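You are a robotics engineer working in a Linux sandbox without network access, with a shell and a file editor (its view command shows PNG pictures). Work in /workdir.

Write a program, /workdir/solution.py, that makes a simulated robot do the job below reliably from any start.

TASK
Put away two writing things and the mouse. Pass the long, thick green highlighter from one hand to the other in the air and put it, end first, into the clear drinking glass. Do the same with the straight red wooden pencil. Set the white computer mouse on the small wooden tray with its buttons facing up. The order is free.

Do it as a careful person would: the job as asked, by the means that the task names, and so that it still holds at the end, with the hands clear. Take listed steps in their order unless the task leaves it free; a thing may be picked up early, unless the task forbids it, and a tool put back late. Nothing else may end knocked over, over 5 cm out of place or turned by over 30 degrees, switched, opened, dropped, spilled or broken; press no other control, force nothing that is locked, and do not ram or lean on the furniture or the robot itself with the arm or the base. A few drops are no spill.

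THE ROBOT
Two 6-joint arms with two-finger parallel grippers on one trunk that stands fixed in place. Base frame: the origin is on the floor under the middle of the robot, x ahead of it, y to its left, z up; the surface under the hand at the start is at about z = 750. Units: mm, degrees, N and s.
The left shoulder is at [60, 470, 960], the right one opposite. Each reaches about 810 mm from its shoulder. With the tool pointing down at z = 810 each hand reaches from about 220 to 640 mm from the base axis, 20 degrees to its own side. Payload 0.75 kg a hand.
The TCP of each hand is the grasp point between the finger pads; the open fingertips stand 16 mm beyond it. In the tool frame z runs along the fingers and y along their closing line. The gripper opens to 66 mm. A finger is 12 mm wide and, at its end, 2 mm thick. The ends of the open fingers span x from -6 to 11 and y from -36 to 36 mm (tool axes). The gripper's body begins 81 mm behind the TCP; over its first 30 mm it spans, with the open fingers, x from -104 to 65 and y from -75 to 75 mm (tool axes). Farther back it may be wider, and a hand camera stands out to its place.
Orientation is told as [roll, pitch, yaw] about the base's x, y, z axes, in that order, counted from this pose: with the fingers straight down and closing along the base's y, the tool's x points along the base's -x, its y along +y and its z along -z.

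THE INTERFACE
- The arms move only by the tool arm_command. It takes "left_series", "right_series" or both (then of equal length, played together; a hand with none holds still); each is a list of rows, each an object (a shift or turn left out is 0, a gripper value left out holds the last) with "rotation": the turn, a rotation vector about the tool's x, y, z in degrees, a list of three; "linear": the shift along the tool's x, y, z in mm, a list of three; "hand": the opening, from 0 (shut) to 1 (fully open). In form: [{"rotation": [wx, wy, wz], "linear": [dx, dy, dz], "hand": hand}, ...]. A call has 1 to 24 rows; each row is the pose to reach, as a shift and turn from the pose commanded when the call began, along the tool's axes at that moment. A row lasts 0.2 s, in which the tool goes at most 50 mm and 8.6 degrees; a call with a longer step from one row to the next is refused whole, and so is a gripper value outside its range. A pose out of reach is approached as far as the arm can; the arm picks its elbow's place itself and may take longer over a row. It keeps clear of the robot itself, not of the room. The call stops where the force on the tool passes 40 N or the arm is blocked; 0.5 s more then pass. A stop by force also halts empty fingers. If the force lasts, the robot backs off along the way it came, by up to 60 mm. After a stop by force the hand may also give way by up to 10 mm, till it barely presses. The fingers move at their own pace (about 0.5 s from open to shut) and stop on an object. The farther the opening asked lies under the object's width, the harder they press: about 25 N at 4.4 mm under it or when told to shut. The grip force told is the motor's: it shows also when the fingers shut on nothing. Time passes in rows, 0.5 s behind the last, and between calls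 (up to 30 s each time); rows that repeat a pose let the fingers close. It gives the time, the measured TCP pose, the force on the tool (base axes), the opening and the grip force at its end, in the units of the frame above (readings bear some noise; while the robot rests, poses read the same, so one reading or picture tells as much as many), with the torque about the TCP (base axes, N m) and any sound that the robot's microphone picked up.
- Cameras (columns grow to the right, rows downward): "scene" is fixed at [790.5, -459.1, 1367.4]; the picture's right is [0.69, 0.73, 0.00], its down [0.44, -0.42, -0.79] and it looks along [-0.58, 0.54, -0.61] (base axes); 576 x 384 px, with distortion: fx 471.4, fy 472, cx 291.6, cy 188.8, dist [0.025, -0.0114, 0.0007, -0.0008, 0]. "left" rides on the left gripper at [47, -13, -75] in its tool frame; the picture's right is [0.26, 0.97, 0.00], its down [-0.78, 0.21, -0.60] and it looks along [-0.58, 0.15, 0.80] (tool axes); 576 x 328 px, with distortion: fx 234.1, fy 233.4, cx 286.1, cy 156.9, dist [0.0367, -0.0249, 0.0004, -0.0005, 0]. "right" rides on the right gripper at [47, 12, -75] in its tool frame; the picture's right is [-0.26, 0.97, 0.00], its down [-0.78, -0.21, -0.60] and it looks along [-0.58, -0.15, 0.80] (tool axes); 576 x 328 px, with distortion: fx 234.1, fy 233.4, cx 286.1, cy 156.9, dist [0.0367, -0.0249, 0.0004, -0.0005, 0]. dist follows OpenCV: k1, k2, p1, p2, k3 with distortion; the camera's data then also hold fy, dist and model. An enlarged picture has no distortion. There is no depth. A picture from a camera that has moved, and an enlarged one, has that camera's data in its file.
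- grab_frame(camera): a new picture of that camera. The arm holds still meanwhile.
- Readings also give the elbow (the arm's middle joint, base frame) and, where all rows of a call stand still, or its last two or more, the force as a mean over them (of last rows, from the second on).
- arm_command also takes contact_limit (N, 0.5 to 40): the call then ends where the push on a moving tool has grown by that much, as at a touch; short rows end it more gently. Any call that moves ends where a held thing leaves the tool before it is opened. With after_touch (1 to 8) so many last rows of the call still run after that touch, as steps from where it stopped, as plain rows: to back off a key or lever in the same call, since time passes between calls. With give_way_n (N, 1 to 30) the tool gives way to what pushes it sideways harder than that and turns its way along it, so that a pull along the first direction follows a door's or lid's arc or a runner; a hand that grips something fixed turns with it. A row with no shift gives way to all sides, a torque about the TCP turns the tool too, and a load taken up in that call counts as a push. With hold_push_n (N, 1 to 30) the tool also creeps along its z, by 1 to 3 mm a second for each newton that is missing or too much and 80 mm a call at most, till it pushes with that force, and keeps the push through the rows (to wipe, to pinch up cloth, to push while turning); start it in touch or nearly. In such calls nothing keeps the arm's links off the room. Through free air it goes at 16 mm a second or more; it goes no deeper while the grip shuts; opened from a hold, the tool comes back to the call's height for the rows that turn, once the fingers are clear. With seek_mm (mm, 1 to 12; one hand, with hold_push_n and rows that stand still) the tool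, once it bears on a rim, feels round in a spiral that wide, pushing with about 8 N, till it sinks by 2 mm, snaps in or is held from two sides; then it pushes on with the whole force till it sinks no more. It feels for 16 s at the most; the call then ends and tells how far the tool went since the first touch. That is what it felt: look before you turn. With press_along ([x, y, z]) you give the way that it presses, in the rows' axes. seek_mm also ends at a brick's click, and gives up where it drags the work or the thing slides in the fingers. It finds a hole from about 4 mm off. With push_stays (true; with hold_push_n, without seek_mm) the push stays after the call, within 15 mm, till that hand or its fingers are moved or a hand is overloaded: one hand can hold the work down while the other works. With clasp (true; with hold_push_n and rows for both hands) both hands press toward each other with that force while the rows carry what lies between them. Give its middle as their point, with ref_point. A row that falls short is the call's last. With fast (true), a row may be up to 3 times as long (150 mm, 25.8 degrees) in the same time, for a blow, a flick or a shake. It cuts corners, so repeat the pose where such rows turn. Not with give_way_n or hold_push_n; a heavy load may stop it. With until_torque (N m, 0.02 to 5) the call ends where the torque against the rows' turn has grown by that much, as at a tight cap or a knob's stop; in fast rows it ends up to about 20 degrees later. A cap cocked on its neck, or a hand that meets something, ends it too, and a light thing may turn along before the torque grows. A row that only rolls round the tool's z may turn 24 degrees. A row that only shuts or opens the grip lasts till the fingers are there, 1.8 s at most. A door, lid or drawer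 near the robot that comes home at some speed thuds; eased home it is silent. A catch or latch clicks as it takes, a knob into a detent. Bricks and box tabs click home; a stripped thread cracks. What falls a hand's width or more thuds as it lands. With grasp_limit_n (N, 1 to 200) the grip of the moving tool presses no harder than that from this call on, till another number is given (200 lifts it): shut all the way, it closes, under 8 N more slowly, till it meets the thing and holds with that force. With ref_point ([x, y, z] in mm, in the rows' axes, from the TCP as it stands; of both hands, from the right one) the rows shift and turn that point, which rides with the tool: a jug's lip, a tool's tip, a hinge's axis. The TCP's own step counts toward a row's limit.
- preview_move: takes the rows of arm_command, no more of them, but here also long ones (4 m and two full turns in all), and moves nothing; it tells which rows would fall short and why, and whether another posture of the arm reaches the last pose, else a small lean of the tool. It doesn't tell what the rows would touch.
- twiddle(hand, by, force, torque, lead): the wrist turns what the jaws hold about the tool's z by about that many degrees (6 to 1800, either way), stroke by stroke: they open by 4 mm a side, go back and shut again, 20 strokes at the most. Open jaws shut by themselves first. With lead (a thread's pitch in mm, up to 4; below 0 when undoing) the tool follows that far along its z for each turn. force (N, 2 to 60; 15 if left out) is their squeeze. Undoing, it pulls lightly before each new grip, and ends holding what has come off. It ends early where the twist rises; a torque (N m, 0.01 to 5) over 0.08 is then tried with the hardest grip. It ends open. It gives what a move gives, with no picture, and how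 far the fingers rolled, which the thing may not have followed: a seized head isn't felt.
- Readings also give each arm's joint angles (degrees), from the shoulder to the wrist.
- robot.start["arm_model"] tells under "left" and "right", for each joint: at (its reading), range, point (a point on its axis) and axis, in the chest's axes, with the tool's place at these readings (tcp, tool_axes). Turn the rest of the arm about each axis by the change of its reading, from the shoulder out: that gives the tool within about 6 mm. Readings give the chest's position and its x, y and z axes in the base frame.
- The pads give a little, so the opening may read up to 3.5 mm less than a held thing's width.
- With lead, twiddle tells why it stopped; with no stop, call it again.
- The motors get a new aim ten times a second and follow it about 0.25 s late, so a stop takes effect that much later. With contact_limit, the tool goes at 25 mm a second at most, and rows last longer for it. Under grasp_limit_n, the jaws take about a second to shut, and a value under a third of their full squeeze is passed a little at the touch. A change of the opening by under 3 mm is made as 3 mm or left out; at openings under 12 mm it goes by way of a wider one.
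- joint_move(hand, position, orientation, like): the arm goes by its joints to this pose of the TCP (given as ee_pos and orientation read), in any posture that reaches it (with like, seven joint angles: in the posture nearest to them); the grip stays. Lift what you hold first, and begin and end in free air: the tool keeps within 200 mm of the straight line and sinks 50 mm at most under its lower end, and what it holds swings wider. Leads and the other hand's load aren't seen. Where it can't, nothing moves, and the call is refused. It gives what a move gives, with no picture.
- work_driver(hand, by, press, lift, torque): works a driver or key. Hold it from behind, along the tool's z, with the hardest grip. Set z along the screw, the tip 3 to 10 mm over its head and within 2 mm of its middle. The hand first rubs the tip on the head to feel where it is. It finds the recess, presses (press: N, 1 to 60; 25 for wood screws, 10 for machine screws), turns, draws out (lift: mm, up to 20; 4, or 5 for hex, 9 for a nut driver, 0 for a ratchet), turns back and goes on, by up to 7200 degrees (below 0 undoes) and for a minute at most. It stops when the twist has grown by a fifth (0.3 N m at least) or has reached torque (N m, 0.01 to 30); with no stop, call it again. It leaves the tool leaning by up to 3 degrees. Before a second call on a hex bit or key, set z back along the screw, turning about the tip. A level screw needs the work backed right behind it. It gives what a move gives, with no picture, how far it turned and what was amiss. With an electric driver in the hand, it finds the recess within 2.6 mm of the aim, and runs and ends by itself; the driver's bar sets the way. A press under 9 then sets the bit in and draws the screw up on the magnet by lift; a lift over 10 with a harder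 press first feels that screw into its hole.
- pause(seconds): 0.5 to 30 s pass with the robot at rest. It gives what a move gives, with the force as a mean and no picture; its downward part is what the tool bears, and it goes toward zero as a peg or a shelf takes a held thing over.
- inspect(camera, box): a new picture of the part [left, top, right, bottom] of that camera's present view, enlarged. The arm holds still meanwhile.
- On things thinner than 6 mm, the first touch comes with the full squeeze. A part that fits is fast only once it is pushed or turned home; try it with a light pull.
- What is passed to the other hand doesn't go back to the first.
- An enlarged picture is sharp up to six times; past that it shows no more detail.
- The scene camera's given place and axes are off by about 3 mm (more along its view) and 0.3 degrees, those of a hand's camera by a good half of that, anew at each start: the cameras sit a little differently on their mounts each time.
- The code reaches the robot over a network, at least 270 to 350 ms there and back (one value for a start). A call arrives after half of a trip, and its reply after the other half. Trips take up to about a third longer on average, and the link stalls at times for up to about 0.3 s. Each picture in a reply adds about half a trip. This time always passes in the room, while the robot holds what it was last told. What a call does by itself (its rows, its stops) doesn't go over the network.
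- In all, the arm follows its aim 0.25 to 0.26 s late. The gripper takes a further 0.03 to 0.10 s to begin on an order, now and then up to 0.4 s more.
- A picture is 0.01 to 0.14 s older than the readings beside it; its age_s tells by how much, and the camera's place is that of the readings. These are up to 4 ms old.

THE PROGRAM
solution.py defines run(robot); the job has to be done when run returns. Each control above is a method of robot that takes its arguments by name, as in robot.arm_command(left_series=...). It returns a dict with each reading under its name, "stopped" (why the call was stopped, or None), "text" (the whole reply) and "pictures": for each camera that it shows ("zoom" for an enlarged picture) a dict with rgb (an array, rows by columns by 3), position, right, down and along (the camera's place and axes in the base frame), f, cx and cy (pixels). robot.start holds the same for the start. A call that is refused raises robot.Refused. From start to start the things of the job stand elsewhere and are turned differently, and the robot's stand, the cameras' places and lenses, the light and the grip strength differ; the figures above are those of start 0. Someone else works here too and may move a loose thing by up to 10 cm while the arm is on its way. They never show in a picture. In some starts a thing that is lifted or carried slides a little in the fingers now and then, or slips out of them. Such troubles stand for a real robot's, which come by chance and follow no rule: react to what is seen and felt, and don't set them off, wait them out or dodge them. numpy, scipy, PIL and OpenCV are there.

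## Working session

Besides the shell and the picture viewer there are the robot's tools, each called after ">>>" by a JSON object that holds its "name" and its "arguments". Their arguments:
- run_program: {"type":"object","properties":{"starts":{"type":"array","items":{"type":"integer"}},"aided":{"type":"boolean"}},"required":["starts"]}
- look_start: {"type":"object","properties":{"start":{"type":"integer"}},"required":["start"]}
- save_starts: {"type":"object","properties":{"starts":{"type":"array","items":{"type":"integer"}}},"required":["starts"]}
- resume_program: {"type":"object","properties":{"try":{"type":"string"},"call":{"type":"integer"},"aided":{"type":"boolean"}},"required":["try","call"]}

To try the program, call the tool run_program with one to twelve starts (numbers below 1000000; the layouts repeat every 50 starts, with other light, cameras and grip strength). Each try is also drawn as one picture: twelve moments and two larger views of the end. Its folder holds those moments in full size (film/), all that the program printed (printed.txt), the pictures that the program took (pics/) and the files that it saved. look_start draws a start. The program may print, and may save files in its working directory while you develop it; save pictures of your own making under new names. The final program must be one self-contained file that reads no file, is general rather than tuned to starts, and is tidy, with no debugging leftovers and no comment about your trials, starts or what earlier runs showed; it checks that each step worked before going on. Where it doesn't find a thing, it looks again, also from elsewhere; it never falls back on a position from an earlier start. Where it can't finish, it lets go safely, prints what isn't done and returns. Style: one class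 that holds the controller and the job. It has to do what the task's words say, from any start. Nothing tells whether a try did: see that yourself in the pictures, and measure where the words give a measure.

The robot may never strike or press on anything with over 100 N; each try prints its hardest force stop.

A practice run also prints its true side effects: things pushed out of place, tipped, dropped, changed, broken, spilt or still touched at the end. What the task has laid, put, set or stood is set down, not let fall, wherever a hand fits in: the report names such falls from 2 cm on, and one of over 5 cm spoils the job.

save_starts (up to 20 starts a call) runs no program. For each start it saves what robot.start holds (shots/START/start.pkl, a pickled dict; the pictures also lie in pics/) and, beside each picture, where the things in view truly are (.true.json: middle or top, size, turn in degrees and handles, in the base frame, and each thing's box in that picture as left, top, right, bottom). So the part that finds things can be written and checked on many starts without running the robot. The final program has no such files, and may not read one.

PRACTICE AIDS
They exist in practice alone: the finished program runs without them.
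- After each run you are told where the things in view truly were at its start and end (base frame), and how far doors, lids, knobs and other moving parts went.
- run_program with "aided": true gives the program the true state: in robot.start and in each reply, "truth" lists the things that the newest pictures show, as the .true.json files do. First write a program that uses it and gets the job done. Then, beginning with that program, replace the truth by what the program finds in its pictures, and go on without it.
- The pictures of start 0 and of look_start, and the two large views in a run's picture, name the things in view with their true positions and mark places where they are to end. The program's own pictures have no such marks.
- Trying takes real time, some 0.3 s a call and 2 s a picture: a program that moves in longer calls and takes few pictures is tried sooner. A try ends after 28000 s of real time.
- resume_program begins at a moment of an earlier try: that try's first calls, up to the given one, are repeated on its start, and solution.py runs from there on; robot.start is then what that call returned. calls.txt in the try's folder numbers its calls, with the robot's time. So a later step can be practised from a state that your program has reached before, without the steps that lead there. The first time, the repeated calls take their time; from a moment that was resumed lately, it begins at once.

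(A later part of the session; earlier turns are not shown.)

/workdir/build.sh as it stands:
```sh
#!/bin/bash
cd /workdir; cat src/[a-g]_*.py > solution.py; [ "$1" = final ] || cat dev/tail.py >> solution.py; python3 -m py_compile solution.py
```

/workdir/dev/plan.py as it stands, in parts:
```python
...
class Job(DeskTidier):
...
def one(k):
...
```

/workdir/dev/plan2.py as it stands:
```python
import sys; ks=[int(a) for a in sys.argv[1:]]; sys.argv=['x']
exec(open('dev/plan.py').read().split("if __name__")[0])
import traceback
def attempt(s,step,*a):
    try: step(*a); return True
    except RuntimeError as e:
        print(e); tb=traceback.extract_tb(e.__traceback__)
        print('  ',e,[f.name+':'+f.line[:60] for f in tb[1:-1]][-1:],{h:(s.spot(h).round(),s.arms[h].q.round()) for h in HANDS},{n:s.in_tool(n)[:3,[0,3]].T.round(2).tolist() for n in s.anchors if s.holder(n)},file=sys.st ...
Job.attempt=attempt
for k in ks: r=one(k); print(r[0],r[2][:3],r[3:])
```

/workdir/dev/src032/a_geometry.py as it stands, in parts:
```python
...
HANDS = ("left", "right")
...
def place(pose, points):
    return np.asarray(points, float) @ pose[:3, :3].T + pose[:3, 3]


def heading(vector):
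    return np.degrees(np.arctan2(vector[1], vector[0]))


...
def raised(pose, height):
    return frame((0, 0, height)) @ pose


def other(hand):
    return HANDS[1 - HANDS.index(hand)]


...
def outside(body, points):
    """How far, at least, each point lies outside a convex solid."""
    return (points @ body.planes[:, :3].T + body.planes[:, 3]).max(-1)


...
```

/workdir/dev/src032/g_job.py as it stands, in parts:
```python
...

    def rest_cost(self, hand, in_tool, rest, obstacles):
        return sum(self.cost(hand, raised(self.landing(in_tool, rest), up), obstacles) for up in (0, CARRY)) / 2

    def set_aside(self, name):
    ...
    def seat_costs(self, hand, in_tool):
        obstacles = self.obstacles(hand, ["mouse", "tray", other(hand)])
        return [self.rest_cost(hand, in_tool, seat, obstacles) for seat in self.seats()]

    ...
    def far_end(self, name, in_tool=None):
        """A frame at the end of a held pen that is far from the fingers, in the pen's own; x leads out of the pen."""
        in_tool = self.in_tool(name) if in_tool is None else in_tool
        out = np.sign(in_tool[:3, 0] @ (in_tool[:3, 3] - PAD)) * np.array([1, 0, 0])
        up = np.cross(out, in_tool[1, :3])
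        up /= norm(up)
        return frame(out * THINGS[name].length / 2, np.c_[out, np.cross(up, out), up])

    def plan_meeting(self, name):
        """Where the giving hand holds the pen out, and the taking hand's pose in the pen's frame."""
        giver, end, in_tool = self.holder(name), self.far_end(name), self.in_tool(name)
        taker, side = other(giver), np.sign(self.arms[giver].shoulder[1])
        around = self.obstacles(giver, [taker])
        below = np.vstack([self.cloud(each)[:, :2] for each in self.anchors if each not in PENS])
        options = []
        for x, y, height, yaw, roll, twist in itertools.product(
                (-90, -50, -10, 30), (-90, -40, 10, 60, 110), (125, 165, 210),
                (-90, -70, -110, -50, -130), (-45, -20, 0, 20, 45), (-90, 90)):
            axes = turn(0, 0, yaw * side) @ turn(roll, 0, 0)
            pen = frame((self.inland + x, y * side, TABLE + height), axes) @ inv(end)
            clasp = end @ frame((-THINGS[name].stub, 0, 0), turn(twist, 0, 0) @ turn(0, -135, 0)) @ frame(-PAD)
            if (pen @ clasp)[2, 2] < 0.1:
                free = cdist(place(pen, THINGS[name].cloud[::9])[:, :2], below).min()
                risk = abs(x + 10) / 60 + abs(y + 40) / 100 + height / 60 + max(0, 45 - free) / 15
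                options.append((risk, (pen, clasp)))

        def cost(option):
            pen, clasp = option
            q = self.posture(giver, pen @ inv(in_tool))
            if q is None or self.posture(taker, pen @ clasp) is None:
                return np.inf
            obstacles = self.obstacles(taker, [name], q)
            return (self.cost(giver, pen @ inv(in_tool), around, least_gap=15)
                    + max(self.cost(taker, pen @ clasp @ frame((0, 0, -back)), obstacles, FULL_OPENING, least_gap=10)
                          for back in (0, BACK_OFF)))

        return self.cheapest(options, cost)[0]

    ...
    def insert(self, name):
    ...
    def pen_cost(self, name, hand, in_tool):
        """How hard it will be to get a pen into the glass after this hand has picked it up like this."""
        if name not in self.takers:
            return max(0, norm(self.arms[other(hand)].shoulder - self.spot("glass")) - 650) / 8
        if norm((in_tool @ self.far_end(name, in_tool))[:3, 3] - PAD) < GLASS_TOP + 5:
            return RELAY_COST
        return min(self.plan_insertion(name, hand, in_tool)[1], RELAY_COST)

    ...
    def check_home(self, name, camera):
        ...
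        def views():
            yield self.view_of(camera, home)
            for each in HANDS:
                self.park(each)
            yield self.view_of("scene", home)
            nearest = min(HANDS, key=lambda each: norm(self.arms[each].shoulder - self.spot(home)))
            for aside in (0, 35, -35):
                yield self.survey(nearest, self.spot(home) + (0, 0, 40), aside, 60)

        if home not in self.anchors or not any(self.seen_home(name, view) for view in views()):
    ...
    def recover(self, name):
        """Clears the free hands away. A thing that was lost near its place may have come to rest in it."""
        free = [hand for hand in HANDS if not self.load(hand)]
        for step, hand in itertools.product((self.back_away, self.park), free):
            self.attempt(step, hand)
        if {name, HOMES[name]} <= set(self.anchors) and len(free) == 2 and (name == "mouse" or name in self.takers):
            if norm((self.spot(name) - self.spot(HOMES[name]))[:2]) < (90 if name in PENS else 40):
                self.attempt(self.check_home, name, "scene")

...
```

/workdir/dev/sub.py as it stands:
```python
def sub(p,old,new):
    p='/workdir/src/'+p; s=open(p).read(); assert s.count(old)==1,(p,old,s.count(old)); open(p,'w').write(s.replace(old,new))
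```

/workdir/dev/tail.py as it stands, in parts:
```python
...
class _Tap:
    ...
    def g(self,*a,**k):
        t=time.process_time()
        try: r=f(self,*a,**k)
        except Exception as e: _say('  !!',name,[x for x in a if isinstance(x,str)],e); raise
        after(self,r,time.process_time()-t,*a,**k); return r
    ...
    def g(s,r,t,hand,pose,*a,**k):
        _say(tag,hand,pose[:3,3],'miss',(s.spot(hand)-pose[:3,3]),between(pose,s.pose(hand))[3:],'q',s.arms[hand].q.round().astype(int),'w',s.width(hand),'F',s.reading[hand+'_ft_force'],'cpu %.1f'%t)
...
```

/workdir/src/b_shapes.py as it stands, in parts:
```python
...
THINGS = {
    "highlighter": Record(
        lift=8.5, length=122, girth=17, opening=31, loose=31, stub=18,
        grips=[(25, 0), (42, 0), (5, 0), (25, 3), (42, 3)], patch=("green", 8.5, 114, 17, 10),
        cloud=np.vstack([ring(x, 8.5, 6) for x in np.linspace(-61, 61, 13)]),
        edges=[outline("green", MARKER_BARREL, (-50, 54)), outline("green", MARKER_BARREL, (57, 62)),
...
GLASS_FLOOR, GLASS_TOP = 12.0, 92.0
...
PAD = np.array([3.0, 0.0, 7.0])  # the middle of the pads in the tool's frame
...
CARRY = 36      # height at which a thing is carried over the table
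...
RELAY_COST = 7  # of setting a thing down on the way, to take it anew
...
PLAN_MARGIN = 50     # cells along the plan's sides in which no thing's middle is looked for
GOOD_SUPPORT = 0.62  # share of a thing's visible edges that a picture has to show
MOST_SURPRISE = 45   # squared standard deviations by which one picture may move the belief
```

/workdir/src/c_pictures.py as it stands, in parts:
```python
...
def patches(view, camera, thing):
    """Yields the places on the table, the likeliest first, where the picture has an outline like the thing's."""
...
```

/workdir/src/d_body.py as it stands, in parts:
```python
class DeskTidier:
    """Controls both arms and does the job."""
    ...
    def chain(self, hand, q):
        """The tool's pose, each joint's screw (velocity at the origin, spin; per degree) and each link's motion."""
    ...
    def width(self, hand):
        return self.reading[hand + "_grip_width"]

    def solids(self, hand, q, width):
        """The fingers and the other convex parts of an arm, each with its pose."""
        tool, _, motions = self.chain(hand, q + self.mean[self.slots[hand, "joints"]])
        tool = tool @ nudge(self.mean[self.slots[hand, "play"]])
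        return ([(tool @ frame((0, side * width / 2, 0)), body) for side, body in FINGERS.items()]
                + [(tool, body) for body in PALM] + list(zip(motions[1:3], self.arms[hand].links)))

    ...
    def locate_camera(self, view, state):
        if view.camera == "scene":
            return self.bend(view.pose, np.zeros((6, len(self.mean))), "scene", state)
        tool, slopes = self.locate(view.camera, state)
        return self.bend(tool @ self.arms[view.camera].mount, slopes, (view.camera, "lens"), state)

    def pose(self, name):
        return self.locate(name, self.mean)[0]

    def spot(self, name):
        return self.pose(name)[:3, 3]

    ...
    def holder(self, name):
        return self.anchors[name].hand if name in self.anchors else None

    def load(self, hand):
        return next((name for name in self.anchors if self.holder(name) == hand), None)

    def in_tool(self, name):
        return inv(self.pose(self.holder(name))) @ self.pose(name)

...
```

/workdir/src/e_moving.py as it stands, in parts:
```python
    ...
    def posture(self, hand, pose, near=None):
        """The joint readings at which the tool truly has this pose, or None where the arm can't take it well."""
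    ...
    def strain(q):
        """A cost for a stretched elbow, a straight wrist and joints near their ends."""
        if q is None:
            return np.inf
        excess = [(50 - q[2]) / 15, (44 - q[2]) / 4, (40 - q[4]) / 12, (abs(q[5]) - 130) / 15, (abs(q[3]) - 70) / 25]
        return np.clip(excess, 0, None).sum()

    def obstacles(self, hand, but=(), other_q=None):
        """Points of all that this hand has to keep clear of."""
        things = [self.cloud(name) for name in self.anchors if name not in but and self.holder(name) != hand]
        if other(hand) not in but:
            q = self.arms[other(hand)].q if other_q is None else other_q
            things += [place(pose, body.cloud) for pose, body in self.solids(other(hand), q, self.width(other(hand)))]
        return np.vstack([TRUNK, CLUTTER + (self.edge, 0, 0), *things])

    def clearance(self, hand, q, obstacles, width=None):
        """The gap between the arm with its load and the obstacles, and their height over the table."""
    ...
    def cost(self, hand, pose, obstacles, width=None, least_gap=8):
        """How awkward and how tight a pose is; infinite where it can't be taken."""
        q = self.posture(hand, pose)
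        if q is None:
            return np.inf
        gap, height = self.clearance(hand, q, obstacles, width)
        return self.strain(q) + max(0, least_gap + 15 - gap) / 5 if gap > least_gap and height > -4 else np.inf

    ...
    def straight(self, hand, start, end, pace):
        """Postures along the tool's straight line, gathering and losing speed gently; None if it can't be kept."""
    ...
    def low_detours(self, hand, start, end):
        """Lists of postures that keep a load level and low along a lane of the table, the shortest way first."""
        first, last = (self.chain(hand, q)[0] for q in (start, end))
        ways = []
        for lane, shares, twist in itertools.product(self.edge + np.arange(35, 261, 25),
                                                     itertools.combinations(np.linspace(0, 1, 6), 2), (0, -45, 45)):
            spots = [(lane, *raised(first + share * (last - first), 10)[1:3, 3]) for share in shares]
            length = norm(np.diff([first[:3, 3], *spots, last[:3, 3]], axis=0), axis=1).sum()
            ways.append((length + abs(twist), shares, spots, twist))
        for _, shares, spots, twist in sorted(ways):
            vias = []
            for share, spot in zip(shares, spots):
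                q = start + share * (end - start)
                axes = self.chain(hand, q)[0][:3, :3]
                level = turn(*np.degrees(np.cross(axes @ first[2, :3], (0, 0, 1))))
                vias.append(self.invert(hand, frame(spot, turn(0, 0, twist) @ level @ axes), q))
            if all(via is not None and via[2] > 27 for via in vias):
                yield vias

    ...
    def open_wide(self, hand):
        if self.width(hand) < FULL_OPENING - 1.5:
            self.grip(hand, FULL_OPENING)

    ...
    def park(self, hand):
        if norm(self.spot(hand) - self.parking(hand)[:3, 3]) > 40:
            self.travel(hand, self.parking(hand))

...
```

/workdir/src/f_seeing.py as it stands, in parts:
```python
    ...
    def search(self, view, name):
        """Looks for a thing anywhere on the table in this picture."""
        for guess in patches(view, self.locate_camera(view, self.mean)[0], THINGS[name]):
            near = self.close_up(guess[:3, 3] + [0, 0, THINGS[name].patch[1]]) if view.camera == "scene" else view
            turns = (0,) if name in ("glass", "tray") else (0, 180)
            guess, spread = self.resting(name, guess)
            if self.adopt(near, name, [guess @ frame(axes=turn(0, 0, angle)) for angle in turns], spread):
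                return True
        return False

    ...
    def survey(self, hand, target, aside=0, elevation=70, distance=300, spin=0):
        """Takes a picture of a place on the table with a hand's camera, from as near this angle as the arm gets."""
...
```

```bash
cd /workdir; cat > dev/plan3.py <<'EOF'
import sys; ks=[int(a) for a in sys.argv[1:]]; sys.argv=['x']
exec(open('dev/plan.py').read().split("if __name__")[0])
_travel=DeskTidier.travel
def travel(s,hand,pose,but=()):
    arm=s.arms[hand]; q0=arm.q.copy(); goal=s.posture(hand,pose); ob=s.obstacles(hand,but)
    if s.load(hand)=='mouse' and hand=='right':
        res=[]
        for vias in s.low_detours(hand,q0,goal):
            st=[q0,*vias,goal]; legs=[s.straight(hand,a,b,18) for a,b in zip(st,st[1:])]
            if not all(legs): continue
            P=sum(legs,[]); c=np.array([s.clearance(hand,q,ob) for q in P]); k=c[:,0].argmin()
            res.append((round(c[:,0].min()),round(c[:,1].min()),[s.chain(hand,q)[0][:3,3].round() for q in vias],s.chain(hand,P[k])[0][:3,3].round(),c[0].round(),c[-1].round()))
        for r in sorted(res,key=lambda r:-r[0])[:8]: print(r,file=sys.stderr)
    _travel(s,hand,pose,but)
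Job.travel=travel
for k in ks: r=one(k); print(r)
EOF
python3 dev/plan3.py 1 2>&1 | cut -c1-220
```

```text
(16, 34, [array([281.,  -8., 815.]), array([ 281., -157.,  814.])], array([281., -82., 815.]), array([28., 34.]), array([22., 34.]))
(16, 34, [array([281.,  42., 816.]), array([ 281., -157.,  814.])], array([281., -77., 815.]), array([28., 34.]), array([22., 34.]))
(16, 34, [array([281.,  -8., 815.]), array([ 281., -206.,  814.])], array([281., -77., 815.]), array([28., 34.]), array([22., 34.]))
(15, 34, [array([281.,  42., 816.]), array([ 281., -206.,  814.])], array([281., -82., 815.]), array([28., 34.]), array([22., 34.]))
(13, 34, [array([281.,  -8., 815.]), array([ 281., -107.,  815.])], array([281., -77., 815.]), array([28., 34.]), array([22., 34.]))
(13, 34, [array([281.,  42., 816.]), array([ 281., -107.,  815.])], array([281., -75., 815.]), array([30., 36.]), array([22., 34.]))
(13, 34, [array([281.,  42., 816.]), array([ 281., -157.,  814.])], array([281., -77., 815.]), array([30., 36.]), array([22., 34.]))
(13, 34, [array([281.,  -8., 815.]), array([ 281., -206.,  814.])], array([281., -77., 815.]), array([28., 34.]), array([22., 34.]))
(1, ['All three things are put away.'], ['aside mouse'], 154, 62, 41, {'highlighter': [346, 266, 4], 'glass': [393, -76, 66], 'pencil': [377, 142, -174], 'mouse': [386, 39, -22], 'tray': [368, -214, 155]}, np.float64(250
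```

```bash
cd /workdir; python3 - <<'EOF'
import sys; sys.path.insert(0,'dev')
from sub import sub
sub('e_moving.py','(0, -45, 45)):','(0, -75, 75)):')
sub('e_moving.py','''        """A cost for a stretched elbow, a straight wrist and joints near their ends."""
        if q is None:
            return np.inf
        excess = [(50 - q[2]) / 15, (44 - q[2]) / 4, (40 - q[4]) / 12, (abs(q[5]) - 130) / 15, (abs(q[3]) - 70) / 25]
''','''        """A cost for a stretched elbow, a straight wrist and joints near their ends."""
        if q is None:
            return np.inf
        excess = [(50 - q[2]) / 15, (44 - q[2]) / 4, (40 - q[4]) / 12,
                  3 * (q[1] - 63), (abs(q[5]) - 130) / 15, (abs(q[3]) - 70) / 25]
''')
sub('g_job.py','''    def rest_cost(self, hand, in_tool, rest, obstacles):
        return sum(self.cost(hand, raised(self.landing(in_tool, rest), up), obstacles) for up in (0, CARRY)) / 2
''','''    def rest_cost(self, hand, in_tool, rest, obstacles, least_gap=8):
        landing = self.landing(in_tool, rest)
        return sum(self.cost(hand, raised(landing, up), obstacles, least_gap=least_gap) for up in (0, CARRY)) / 2
''')
sub('g_job.py','''self.rest_cost(hand, in_tool, seat, obstacles) for seat''','''self.rest_cost(hand, in_tool, seat, obstacles, least_gap=3) for seat''')
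sub('g_job.py','''(-90, -50, -10, 30), (-90, -40, 10, 60, 110)''','''(-90, -50, -10, 30, 75), (-90, -40, 10, 60, 110)''')
EOF
python3 dev/plan1.py 1 167 226 192 133 2>&1 | grep -v '^   *\[' | cut -c1-200; python3 dev/plan2.py 186 216 234 173 195 230 124 2>&1 | cut -c1-330
```

```text
  carry left [382.3  40.5 800.8] [321.   34.  803.3] q [55. 41. 77. -4. 51. 36.] [ 57.  36.  86.  10.  47. -39.] k 0 z 39 
  carry right [321.   37.  799.5] [ 374.3 -217.   799.5] q [ 63.  55.  50.  -1.  74. -29.] [ 40.  25. 107.  -1.  47.  62.] k 323 z 154 
  carry right [359.8  -6.8 799.5] [ 291.6 -302.2  799.5] q [ 56.  50.  60.   1.  71. -31.] [ 34.  10. 135.   1.  37.  70.] k 447 z 222 
  carry right [481.4 -10.8 798.7] [ 460.7 -221.6  798.7] q [  53.   48.   71.  -22.   32. -136.] [27. 56. 53. 15. 98. 28.] k 119 z 51 
  carry left [426.   67.5 798.7] [ 367.2 -126.4  798.7] q [40. 38. 90. 46. 33. 99.] [  68.   60.   44.  -19.   46. -136.] k 48 z 98 
  carry left [497.   54.2 799.5] [379.7   4.6 802. ] q [  52.   59.   47.  -18.   67. -103.] [50. 49. 67. 26. 58. 96.] k 4 z 49 
  carry right [376.5  -0.9 799.5] [ 378.7 -128.7  799.5] q [57. 56. 51. -3. 73. -3.] [48. 37. 89. -3. 55. 31.] k 0 z 36 
(1, ['All three things are put away.'], ['aside mouse'], 154, 62, 19, {'highlighter': [346, 266, 4], 'glass': [393, -76, 66], 'pencil': [377, 142, -174], 'mouse': [386, 39, -22], 'tray': [368, -214, 1
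(167, ['All three things are put away.'], [], 222, 61, 28, {'highlighter': [405, 259, 138], 'pencil': [339, 151, -16], 'mouse': [360, -14, -92], 'tray': [286, -298, 146], 'glass': [333, -205, -39]}, n
(226, ['All three things are put away.'], [], 51, 71, 9, {'highlighter': [405, 112, 40], 'pencil': [408, 270, 105], 'mouse': [497, -3, 27], 'tray': [444, -222, 0], 'glass': [561, -71, -94]}, np.int64(
(192, ['All three things are put away.'], [], 98, 81, 10, {'highlighter': [499, 177, 140], 'pencil': [366, 199, 62], 'mouse': [427, 51, -88], 'tray': [381, -136, 146], 'glass': [524, -37, -106]}, np.i
(133, ['All three things are put away.'], ['aside mouse'], 49, 77, 5, {'highlighter': [488, 236, -82], 'pencil': [378, 181, 87], 'mouse': [502, 56, -157], 'tray': [380, -128, -163], 'glass': [574, -71
   the pencil can't be passed the way it is held ['put_pen:'] {'left': (array([267.,  30., 834.]), array([53., 48., 64., 30., 90., 49.])), 'right': (array([ 300., -470., 1080.]), array([ -1., -23., 108.,   5.,  93.,   1.]))} {}
   the pencil can't be passed the way it is held ['put_pen:'] {'left': (array([264.,  30., 835.]), array([57., 41., 72., 21., 77., 51.])), 'right': (array([ 300., -470., 1080.]), array([ -0., -22., 109.,  -2.,  94.,  -2.]))} {}
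   the pencil can't be passed the way it is held ['put_pen:'] {'left': (array([264.,  30., 835.]), array([58., 42., 72., 15., 79., 54.])), 'right': (array([ 300., -470., 1080.]), array([  3., -23., 109.,   1.,  89.,  -2.]))} {}
   the mouse can't be grasped where it lies ['put_mouse:'] {'left': (array([ 300.,  470., 1080.]), array([  0., -22., 110.,   3.,  92.,  -2.])), 'right': (array([ 300., -470., 1080.]), array([  1., -23., 109.,  -3.,  96.,  -1.]))} {}
   the mouse can't be grasped where it lies ['put_mouse:'] {'left': (array([ 300.,  470., 1080.]), array([  0., -22., 110.,   3.,  92.,  -2.])), 'right': (array([ 300., -470., 1080.]), array([  1., -23., 109.,  -3.,  96.,  -1.]))} {}
   the mouse can't be grasped where it lies ['put_mouse:'] {'left': (array([ 300.,  470., 1080.]), array([  0., -22., 110.,   3.,  92.,  -2.])), 'right': (array([ 300., -470., 1080.]), array([  1., -23., 109.,  -3.,  96.,  -1.]))} {}
   the mouse can't be grasped where it lies ['put_mouse:'] {'left': (array([ 300.,  470., 1080.]), array([  0., -22., 110.,   3.,  92.,  -2.])), 'right': (array([ 300., -470., 1080.]), array([  1., -23., 109.,  -3.,  96.,  -1.]))} {}
   the mouse can't be grasped where it lies ['put_mouse:'] {'left': (array([ 300.,  470., 1080.]), array([  0., -22., 110.,   3.,  92.,  -2.])), 'right': (array([ 300., -470., 1080.]), array([  1., -23., 109.,  -3.,  96.,  -1.]))} {}
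   the mouse can't be grasped where it lies ['put_mouse:'] {'left': (array([ 300.,  470., 1080.]), array([  0., -22., 110.,   3.,  92.,  -2.])), 'right': (array([ 300., -470., 1080.]), array([  1., -23., 109.,  -3.,  96.,  -1.]))} {}
   the mouse can't be grasped where it lies ['put_mouse:'] {'left': (array([ 300.,  470., 1080.]), array([  0., -22., 110.,   3.,  92.,  -2.])), 'right': (array([ 300., -470., 1080.]), array([  1., -23., 109.,  -3.,  96.,  -1.]))} {}
   the mouse can't be grasped where it lies ['put_mouse:'] {'left': (array([ 300.,  470., 1080.]), array([  0., -22., 110.,   3.,  92.,  -2.])), 'right': (array([ 300., -470., 1080.]), array([  1., -23., 109.,  -3.,  96.,  -1.]))} {}
   the mouse can't be grasped where it lies ['put_mouse:'] {'left': (array([ 300.,  470., 1080.]), array([  0., -22., 110.,   3.,  92.,  -2.])), 'right': (array([ 300., -470., 1080.]), array([  1., -23., 109.,  -3.,  96.,  -1.]))} {}
   the mouse can't be grasped where it lies ['put_mouse:'] {'left': (array([ 300.,  470., 1080.]), array([  0., -22., 110.,   3.,  92.,  -2.])), 'right': (array([ 300., -470., 1080.]), array([  1., -23., 109.,  -3.,  96.,  -1.]))} {}
   the mouse can't be grasped where it lies ['put_mouse:'] {'left': (array([ 300.,  470., 1080.]), array([  0., -22., 110.,   3.,  92.,  -2.])), 'right': (array([ 300., -470., 1080.]), array([  1., -23., 109.,  -3.,  96.,  -1.]))} {}
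   the mouse can't be grasped where it lies ['put_mouse:'] {'left': (array([ 300.,  470., 1080.]), array([  0., -22., 110.,   3.,  92.,  -2.])), 'right': (array([ 300., -470., 1080.]), array([  1., -23., 109.,  -3.,  96.,  -1.]))} {}
   the mouse can't be grasped where it lies ['put_mouse:'] {'left': (array([ 300.,  470., 1080.]), array([  0., -22., 110.,   3.,  92.,  -2.])), 'right': (array([ 300., -470., 1080.]), array([  1., -23., 109.,  -3.,  96.,  -1.]))} {}
   the mouse can't be grasped where it lies ['put_mouse:'] {'left': (array([ 300.,  470., 1080.]), array([  0., -22., 110.,   3.,  92.,  -2.])), 'right': (array([ 300., -470., 1080.]), array([  1., -23., 109.,  -3.,  96.,  -1.]))} {}
186 ['aside mouse'] (144, 71, 23, {'highlighter': [490, 315, 157], 'pencil': [333, 334, -38], 'mouse': [333, 73, 153], 'tray': [342, -182, -28], 'glass': [392, -93, 54]}, np.int64(250))
216 ['aside mouse'] (38, 77, 6, {'highlighter': [433, 238, -144], 'pencil': [381, 295, -136], 'mouse': [437, 29, -62], 'tray': [451, -119, 64], 'glass': [543, 102, 147]}, np.int64(300))
234 [] (36, 61, 5, {'highlighter': [515, 182, 20], 'pencil': [399, 178, 40], 'mouse': [431, -55, -145], 'tray': [361, -204, -69], 'glass': [539, 79, 102]}, np.int64(300))
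173 ['aside pencil'] (36, 61, 14, {'highlighter': [407, 34, -117], 'pencil': [257, 168, -55], 'mouse': [261, -110, -98], 'tray': [274, -298, 171], 'glass': [428, -318, -130]}, np.int64(200))
195 ['aside pencil'] (36, 99, 17, {'highlighter': [376, 221, -59], 'pencil': [271, 245, -57], 'mouse': [331, 36, -166], 'tray': [299, -88, 17], 'glass': [466, -51, -65]}, np.int64(200))
230 ['aside pencil'] (36, 88, 18, {'highlighter': [396, 21, -24], 'pencil': [258, 49, 110], 'mouse': [288, -115, -22], 'tray': [318, -299, -154], 'glass': [459, -140, 136]}, np.int64(200))
124 [] (0, 0, 6, {'highlighter': [437, 154, 133], 'pencil': [373, 156, -81], 'mouse': [503, -11, -108], 'tray': [513, -273, 63], 'glass': [543, -114, -103]}, np.int64(300))
```

```bash
cd /workdir; python3 - <<'EOF'
import re
s=open('dev/plan3.py').read()
s=s.replace("c[0].round(),c[-1].round()))","why(s,hand,P[k],ob)))").replace("def travel","""def why(s,hand,q,ob):
    parts=s.solids(hand,q,s.width(hand)); g=[outside(b,place(inv(p),ob)) for p,b in parts]
    g.append(cdist(place(parts[2][0]@s.in_tool('mouse'),THINGS['mouse'].cloud),ob).min(0)); g=np.array(g); i,j=np.unravel_index(g.argmin(),g.shape)
    return int(i),ob[j].round(),q.round(),round(heading((parts[2][0]@s.in_tool('mouse'))[:3,0]))
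def travel""")
open('dev/plan3.py','w').write(s)
EOF
python3 dev/plan3.py 1 2>&1 | cut -c1-250 | sed 's/array//g'
cat > dev/plan4.py <<'EOF'
import sys; ks=[int(a) for a in sys.argv[1:]]; sys.argv=['x']
exec(open('dev/plan.py').read().split("if __name__")[0])
_pm=DeskTidier.plan_meeting
def pm(s,n):
    r=_pm(s,n); print(n,s.holder(n),'in_tool',s.in_tool(n)[:3,[0,1,3]].T.round(2).tolist(),None if r is None else (r[0][:3,3].round(),round(heading(r[0][:3,0]))),file=sys.stderr); return r
Job.plan_meeting=pm
for k in ks: r=one(k); print(r[0],file=sys.stderr)
EOF
python3 dev/plan4.py 173 195 230 24
```

```text
(17, 34, [([281.,  -9., 815.]), ([ 281., -111.,  815.])], ([ 305., -136.,  812.]), (0, ([ 361., -100.,  842.]), ([ 54.,  26., 104.,  -0.,  51.,  98.]), 133))
(16, 34, [([281.,  -9., 815.]), ([ 281., -111.,  815.])], ([ 328., -162.,  809.]), (0, ([ 361., -100.,  842.]), ([ 49.,  25., 106.,  -1.,  49.,  49.]), 178))
(16, 34, [([281.,  -9., 815.]), ([ 281., -162.,  814.])], ([281., -42., 815.]), (1, ([356., -60., 842.]), ([63., 36., 85., -1., 59.,  9.]), -128))
(16, 34, [([281.,  42., 816.]), ([ 281., -111.,  815.])], ([ 328., -162.,  809.]), (0, ([ 361., -100.,  842.]), ([ 49.,  25., 106.,  -1.,  49.,  49.]), 178))
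(16, 34, [([281.,  42., 816.]), ([ 281., -162.,  814.])], ([281., -42., 815.]), (1, ([356., -60., 842.]), ([63., 36., 85., -1., 59.,  9.]), -128))
(16, 34, [([281.,  -9., 815.]), ([ 281., -212.,  814.])], ([281., -50., 815.]), (1, ([353., -70., 842.]), ([63., 35., 87., -1., 58., 12.]), -131))
(16, 34, [([281.,  42., 816.]), ([ 281., -212.,  814.])], ([281., -50., 815.]), (1, ([353., -70., 842.]), ([63., 35., 87., -1., 58., 12.]), -131))
(16, 34, [([281.,  -9., 815.]), ([ 281., -162.,  814.])], ([281., -95., 815.]), (0, ([353., -80., 842.]), ([ 60.,  29.,  97.,  -0.,  54., 104.]), 133))
(1, ['All three things are put away.'], ['aside mouse'], 154, 62, 50, {'highlighter': [346, 266, 4], 'glass': [393, -76, 66], 'pencil': [377, 142, -174], 'mouse': [386, 39, -22], 'tray': [368, -214, 155]}, np.float64(250.0))highlighter left in_tool [[-1.0, 0.0, 0.0], [0.0, 1.0, 0.0], [-22.0, 0.0, 5.0]] (array([325.,  17., 875.]), -70)
pencil left in_tool [[-0.85, -0.0, -0.53], [0.0, 1.0, -0.0], [-16.88, -0.0, -0.34]] None
pencil left in_tool [[1.0, -0.0, 0.0], [-0.0, -1.0, -0.0], [-22.0, 0.0, 9.5]] (array([346.,  47., 875.]), 90)
173
highlighter left in_tool [[-1.0, 0.0, 0.0], [0.0, 1.0, 0.0], [-22.0, 0.0, 5.0]] (array([306.,  71., 875.]), -90)
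pencil left in_tool [[-0.93, 0.0, -0.36], [-0.0, 1.0, 0.0], [-19.44, 0.0, 2.73]] None
pencil left in_tool [[1.0, -0.0, 0.0], [-0.0, -1.0, -0.0], [-22.0, 0.0, 9.5]] (array([306.,  97., 875.]), 90)
195
highlighter left in_tool [[-1.0, -0.0, 0.0], [-0.0, 1.0, -0.0], [-22.0, -0.0, 5.0]] (array([306.,  21., 875.]), -90)
pencil left in_tool [[0.93, -0.0, 0.36], [0.0, -1.0, -0.0], [-19.44, 0.0, 2.73]] None
pencil left in_tool [[-1.0, 0.0, -0.0], [0.0, 1.0, 0.0], [-22.0, 0.0, 9.5]] (array([346.,  97., 875.]), -90)
230
highlighter left in_tool [[-1.0, 0.0, 0.0], [0.0, 1.0, 0.0], [-22.0, 0.0, 5.0]] (array([346., -29., 875.]), -90)
pencil left in_tool [[-0.98, -0.0, 0.17], [-0.0, 1.0, 0.0], [-22.05, 0.0, 14.88]] (array([346.,  47., 915.]), -90)
24
```

```bash
cd /workdir; python3 - <<'EOF'
import sys; sys.path.insert(0,'dev')
from sub import sub
sub('e_moving.py','np.arange(35, 261, 25)','np.arange(26, 261, 26)')
sub('g_job.py','''        if name not in self.takers:
            return max(0, norm(self.arms[other(hand)].shoulder - self.spot("glass")) - 650) / 8
        if norm((in_tool @ self.far_end(name, in_tool))[:3, 3] - PAD) < GLASS_TOP + 5:
''','''        end = in_tool @ self.far_end(name, in_tool)
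        if name not in self.takers:
            stretch = norm(self.arms[other(hand)].shoulder - self.spot("glass")) - 650
            leans_over_end = end[2, 0] < -0.25
            return max(0, stretch) / 8 + RELAY_COST * leans_over_end
        if norm(end[:3, 3] - PAD) < GLASS_TOP + 5:
''')
# C
sub('d_body.py','''    def in_tool(self, name):''','''    def free_hands(self):
        return [hand for hand in HANDS if not self.load(hand)]

    def in_tool(self, name):''')
sub('g_job.py','''            nearest = min(HANDS, key=lambda each: norm(self.arms[each].shoulder - self.spot(home)))
            for aside in (0, 35, -35):
                yield self.survey(nearest, self.spot(home) + (0, 0, 40), aside, 60)
''','''            for hand in sorted(self.free_hands(), key=lambda hand: norm(self.arms[hand].shoulder - self.spot(home))):
                self.open_wide(hand)
                for aside in (0, 35, -35):
                    yield self.survey(hand, self.spot(home) + (0, 0, 40), aside, 60)
                self.park(hand)
''')
sub('g_job.py','''        free = [hand for hand in HANDS if not self.load(hand)]
''','''        free = self.free_hands()
''')
# D
sub('f_seeing.py','''        for guess in patches(view, self.locate_camera(view, self.mean)[0], THINGS[name]):
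            near =''','''        for guess in patches(view, self.locate_camera(view, self.mean)[0], THINGS[name]):
            if view.camera in HANDS and norm(guess[:3, 3] - view.pose[:3, 3]) > HAND_SIGHT:
                continue
            near =''')
sub('b_shapes.py','''GOOD_SUPPORT =''','''HAND_SIGHT = 540     # the distance up to which a hand's camera tells one thing from another
GOOD_SUPPORT =''')
EOF
python3 dev/plan1.py 1 2>&1 | grep -v '^   *\[' | cut -c1-200; python3 dev/plan4.py 173 195 230 24;  python3 dev/plan.py 0 30
```

```text
  carry left [382.3  40.5 800.8] [321.   34.  803.3] q [55. 41. 77. -4. 51. 36.] [ 57.  36.  86.  10.  47. -39.] k 0 z 39 
  carry right [321.   37.  799.5] [ 374.3 -217.   799.5] q [ 63.  55.  50.  -1.  74. -29.] [ 40.  25. 107.  -1.  47.  62.] k 68 z 47 
(1, ['All three things are put away.'], ['aside mouse'], 47, 15, 7, {'highlighter': [346, 266, 4], 'glass': [393, -76, 66], 'pencil': [377, 142, -174], 'mouse': [386, 39, -22], 'tray': [368, -214, 155
1  ['aside mouse'] mouse z 47 x 15 cpu 7  250.0
2  ['aside mouse'] mouse z 38 x 91 cpu 5  250.0
13  ['aside mouse'] mouse z 38 x 39 cpu 4  300
27  ['aside mouse'] mouse z 38 x 73 cpu 5  300.0
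30 done 30 high 0 aside 4 cpu 3.8333333333333335highlighter left in_tool [[-1.0, 0.0, 0.0], [0.0, 1.0, 0.0], [-22.0, 0.0, 5.0]] (array([325.,  17., 875.]), -70)
pencil left in_tool [[-0.98, -0.0, -0.17], [-0.0, 1.0, -0.0], [-21.19, -0.0, 6.19]] (array([346.,  47., 875.]), -90)
173
highlighter left in_tool [[-1.0, 0.0, 0.0], [0.0, 1.0, 0.0], [-22.0, 0.0, 5.0]] (array([306.,  71., 875.]), -90)
pencil left in_tool [[-0.98, 0.0, -0.17], [0.0, 1.0, 0.0], [-21.19, 0.0, 6.19]] (array([306.,  97., 875.]), -90)
195
highlighter left in_tool [[-1.0, -0.0, 0.0], [-0.0, 1.0, -0.0], [-22.0, -0.0, 5.0]] (array([306.,  21., 875.]), -90)
pencil left in_tool [[0.98, -0.0, 0.17], [-0.02, -1.0, 0.09], [-21.19, -0.22, 7.34]] (array([346.,  97., 875.]), 90)
230
highlighter left in_tool [[-1.0, 0.0, 0.0], [0.0, 1.0, 0.0], [-22.0, 0.0, 5.0]] (array([346., -29., 875.]), -90)
pencil left in_tool [[-0.98, -0.0, 0.17], [-0.0, 1.0, 0.0], [-22.05, 0.0, 14.88]] (array([346.,  47., 915.]), -90)
24
```

```bash
cd /workdir; ./build.sh; awk 'length>120' solution.py | head -3 | cut -c1-60; timeout 560 python3 dev/plan.py 100 260 | grep -v "^[0-9]*  \['aside mouse'\] mouse z [34]" | cut -c1-330
```

```text
_NAME={'highlighter':'highlighter','pencil':'pencil','drinki
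    def __init__(s, r): s.r=r; s.start=r.start; s.Refused=r.
        _say(tag,hand,pose[:3,3],'miss',(s.spot(hand)-pose[:
107  [] mouse z 48 x 15 cpu 6  250
124 ["the mouse can't be grasped where it lies", "the mouse can't be grasped where it lies", "the mouse can't be grasped where it lies", 'Not done: mouse'] [] mouse z 0 x 0 cpu 5 {'highlighter': [437, 154, 133], 'pencil': [373, 156, -81], 'mouse': [503, -11, -108], 'tray': [513, -273, 63], 'glass': [543, -114, -103]} 300
161  [] mouse z 48 x 7 cpu 6  250
167  [] mouse z 222 x 61 cpu 27 {'highlighter': [405, 259, 138], 'pencil': [339, 151, -16], 'mouse': [360, -14, -92], 'tray': [286, -298, 146], 'glass': [333, -205, -39]} 200
181  ['aside mouse'] mouse z 50 x 50 cpu 3  300
186  ['aside mouse'] mouse z 144 x 71 cpu 21 {'highlighter': [490, 315, 157], 'pencil': [333, 334, -38], 'mouse': [333, 73, 153], 'tray': [342, -182, -28], 'glass': [392, -93, 54]} 250
192  [] mouse z 98 x 81 cpu 10 {'highlighter': [499, 177, 140], 'pencil': [366, 199, 62], 'mouse': [427, 51, -88], 'tray': [381, -136, 146], 'glass': [524, -37, -106]} 300
160 done 159 high 3 aside 14 cpu 4.10625
```

```bash
cd /workdir; python3 - <<'EOF'
import sys; sys.path.insert(0,'dev')
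from sub import sub
sub('e_moving.py','np.arange(26, 261, 26)','np.linspace(31, 260, 10)')
EOF
./build.sh; python3 dev/plan.py 1 2
```

```text
1  ['aside mouse'] mouse z 47 x 20 cpu 7  250.0
1 done 1 high 0 aside 1 cpu 7.0
```

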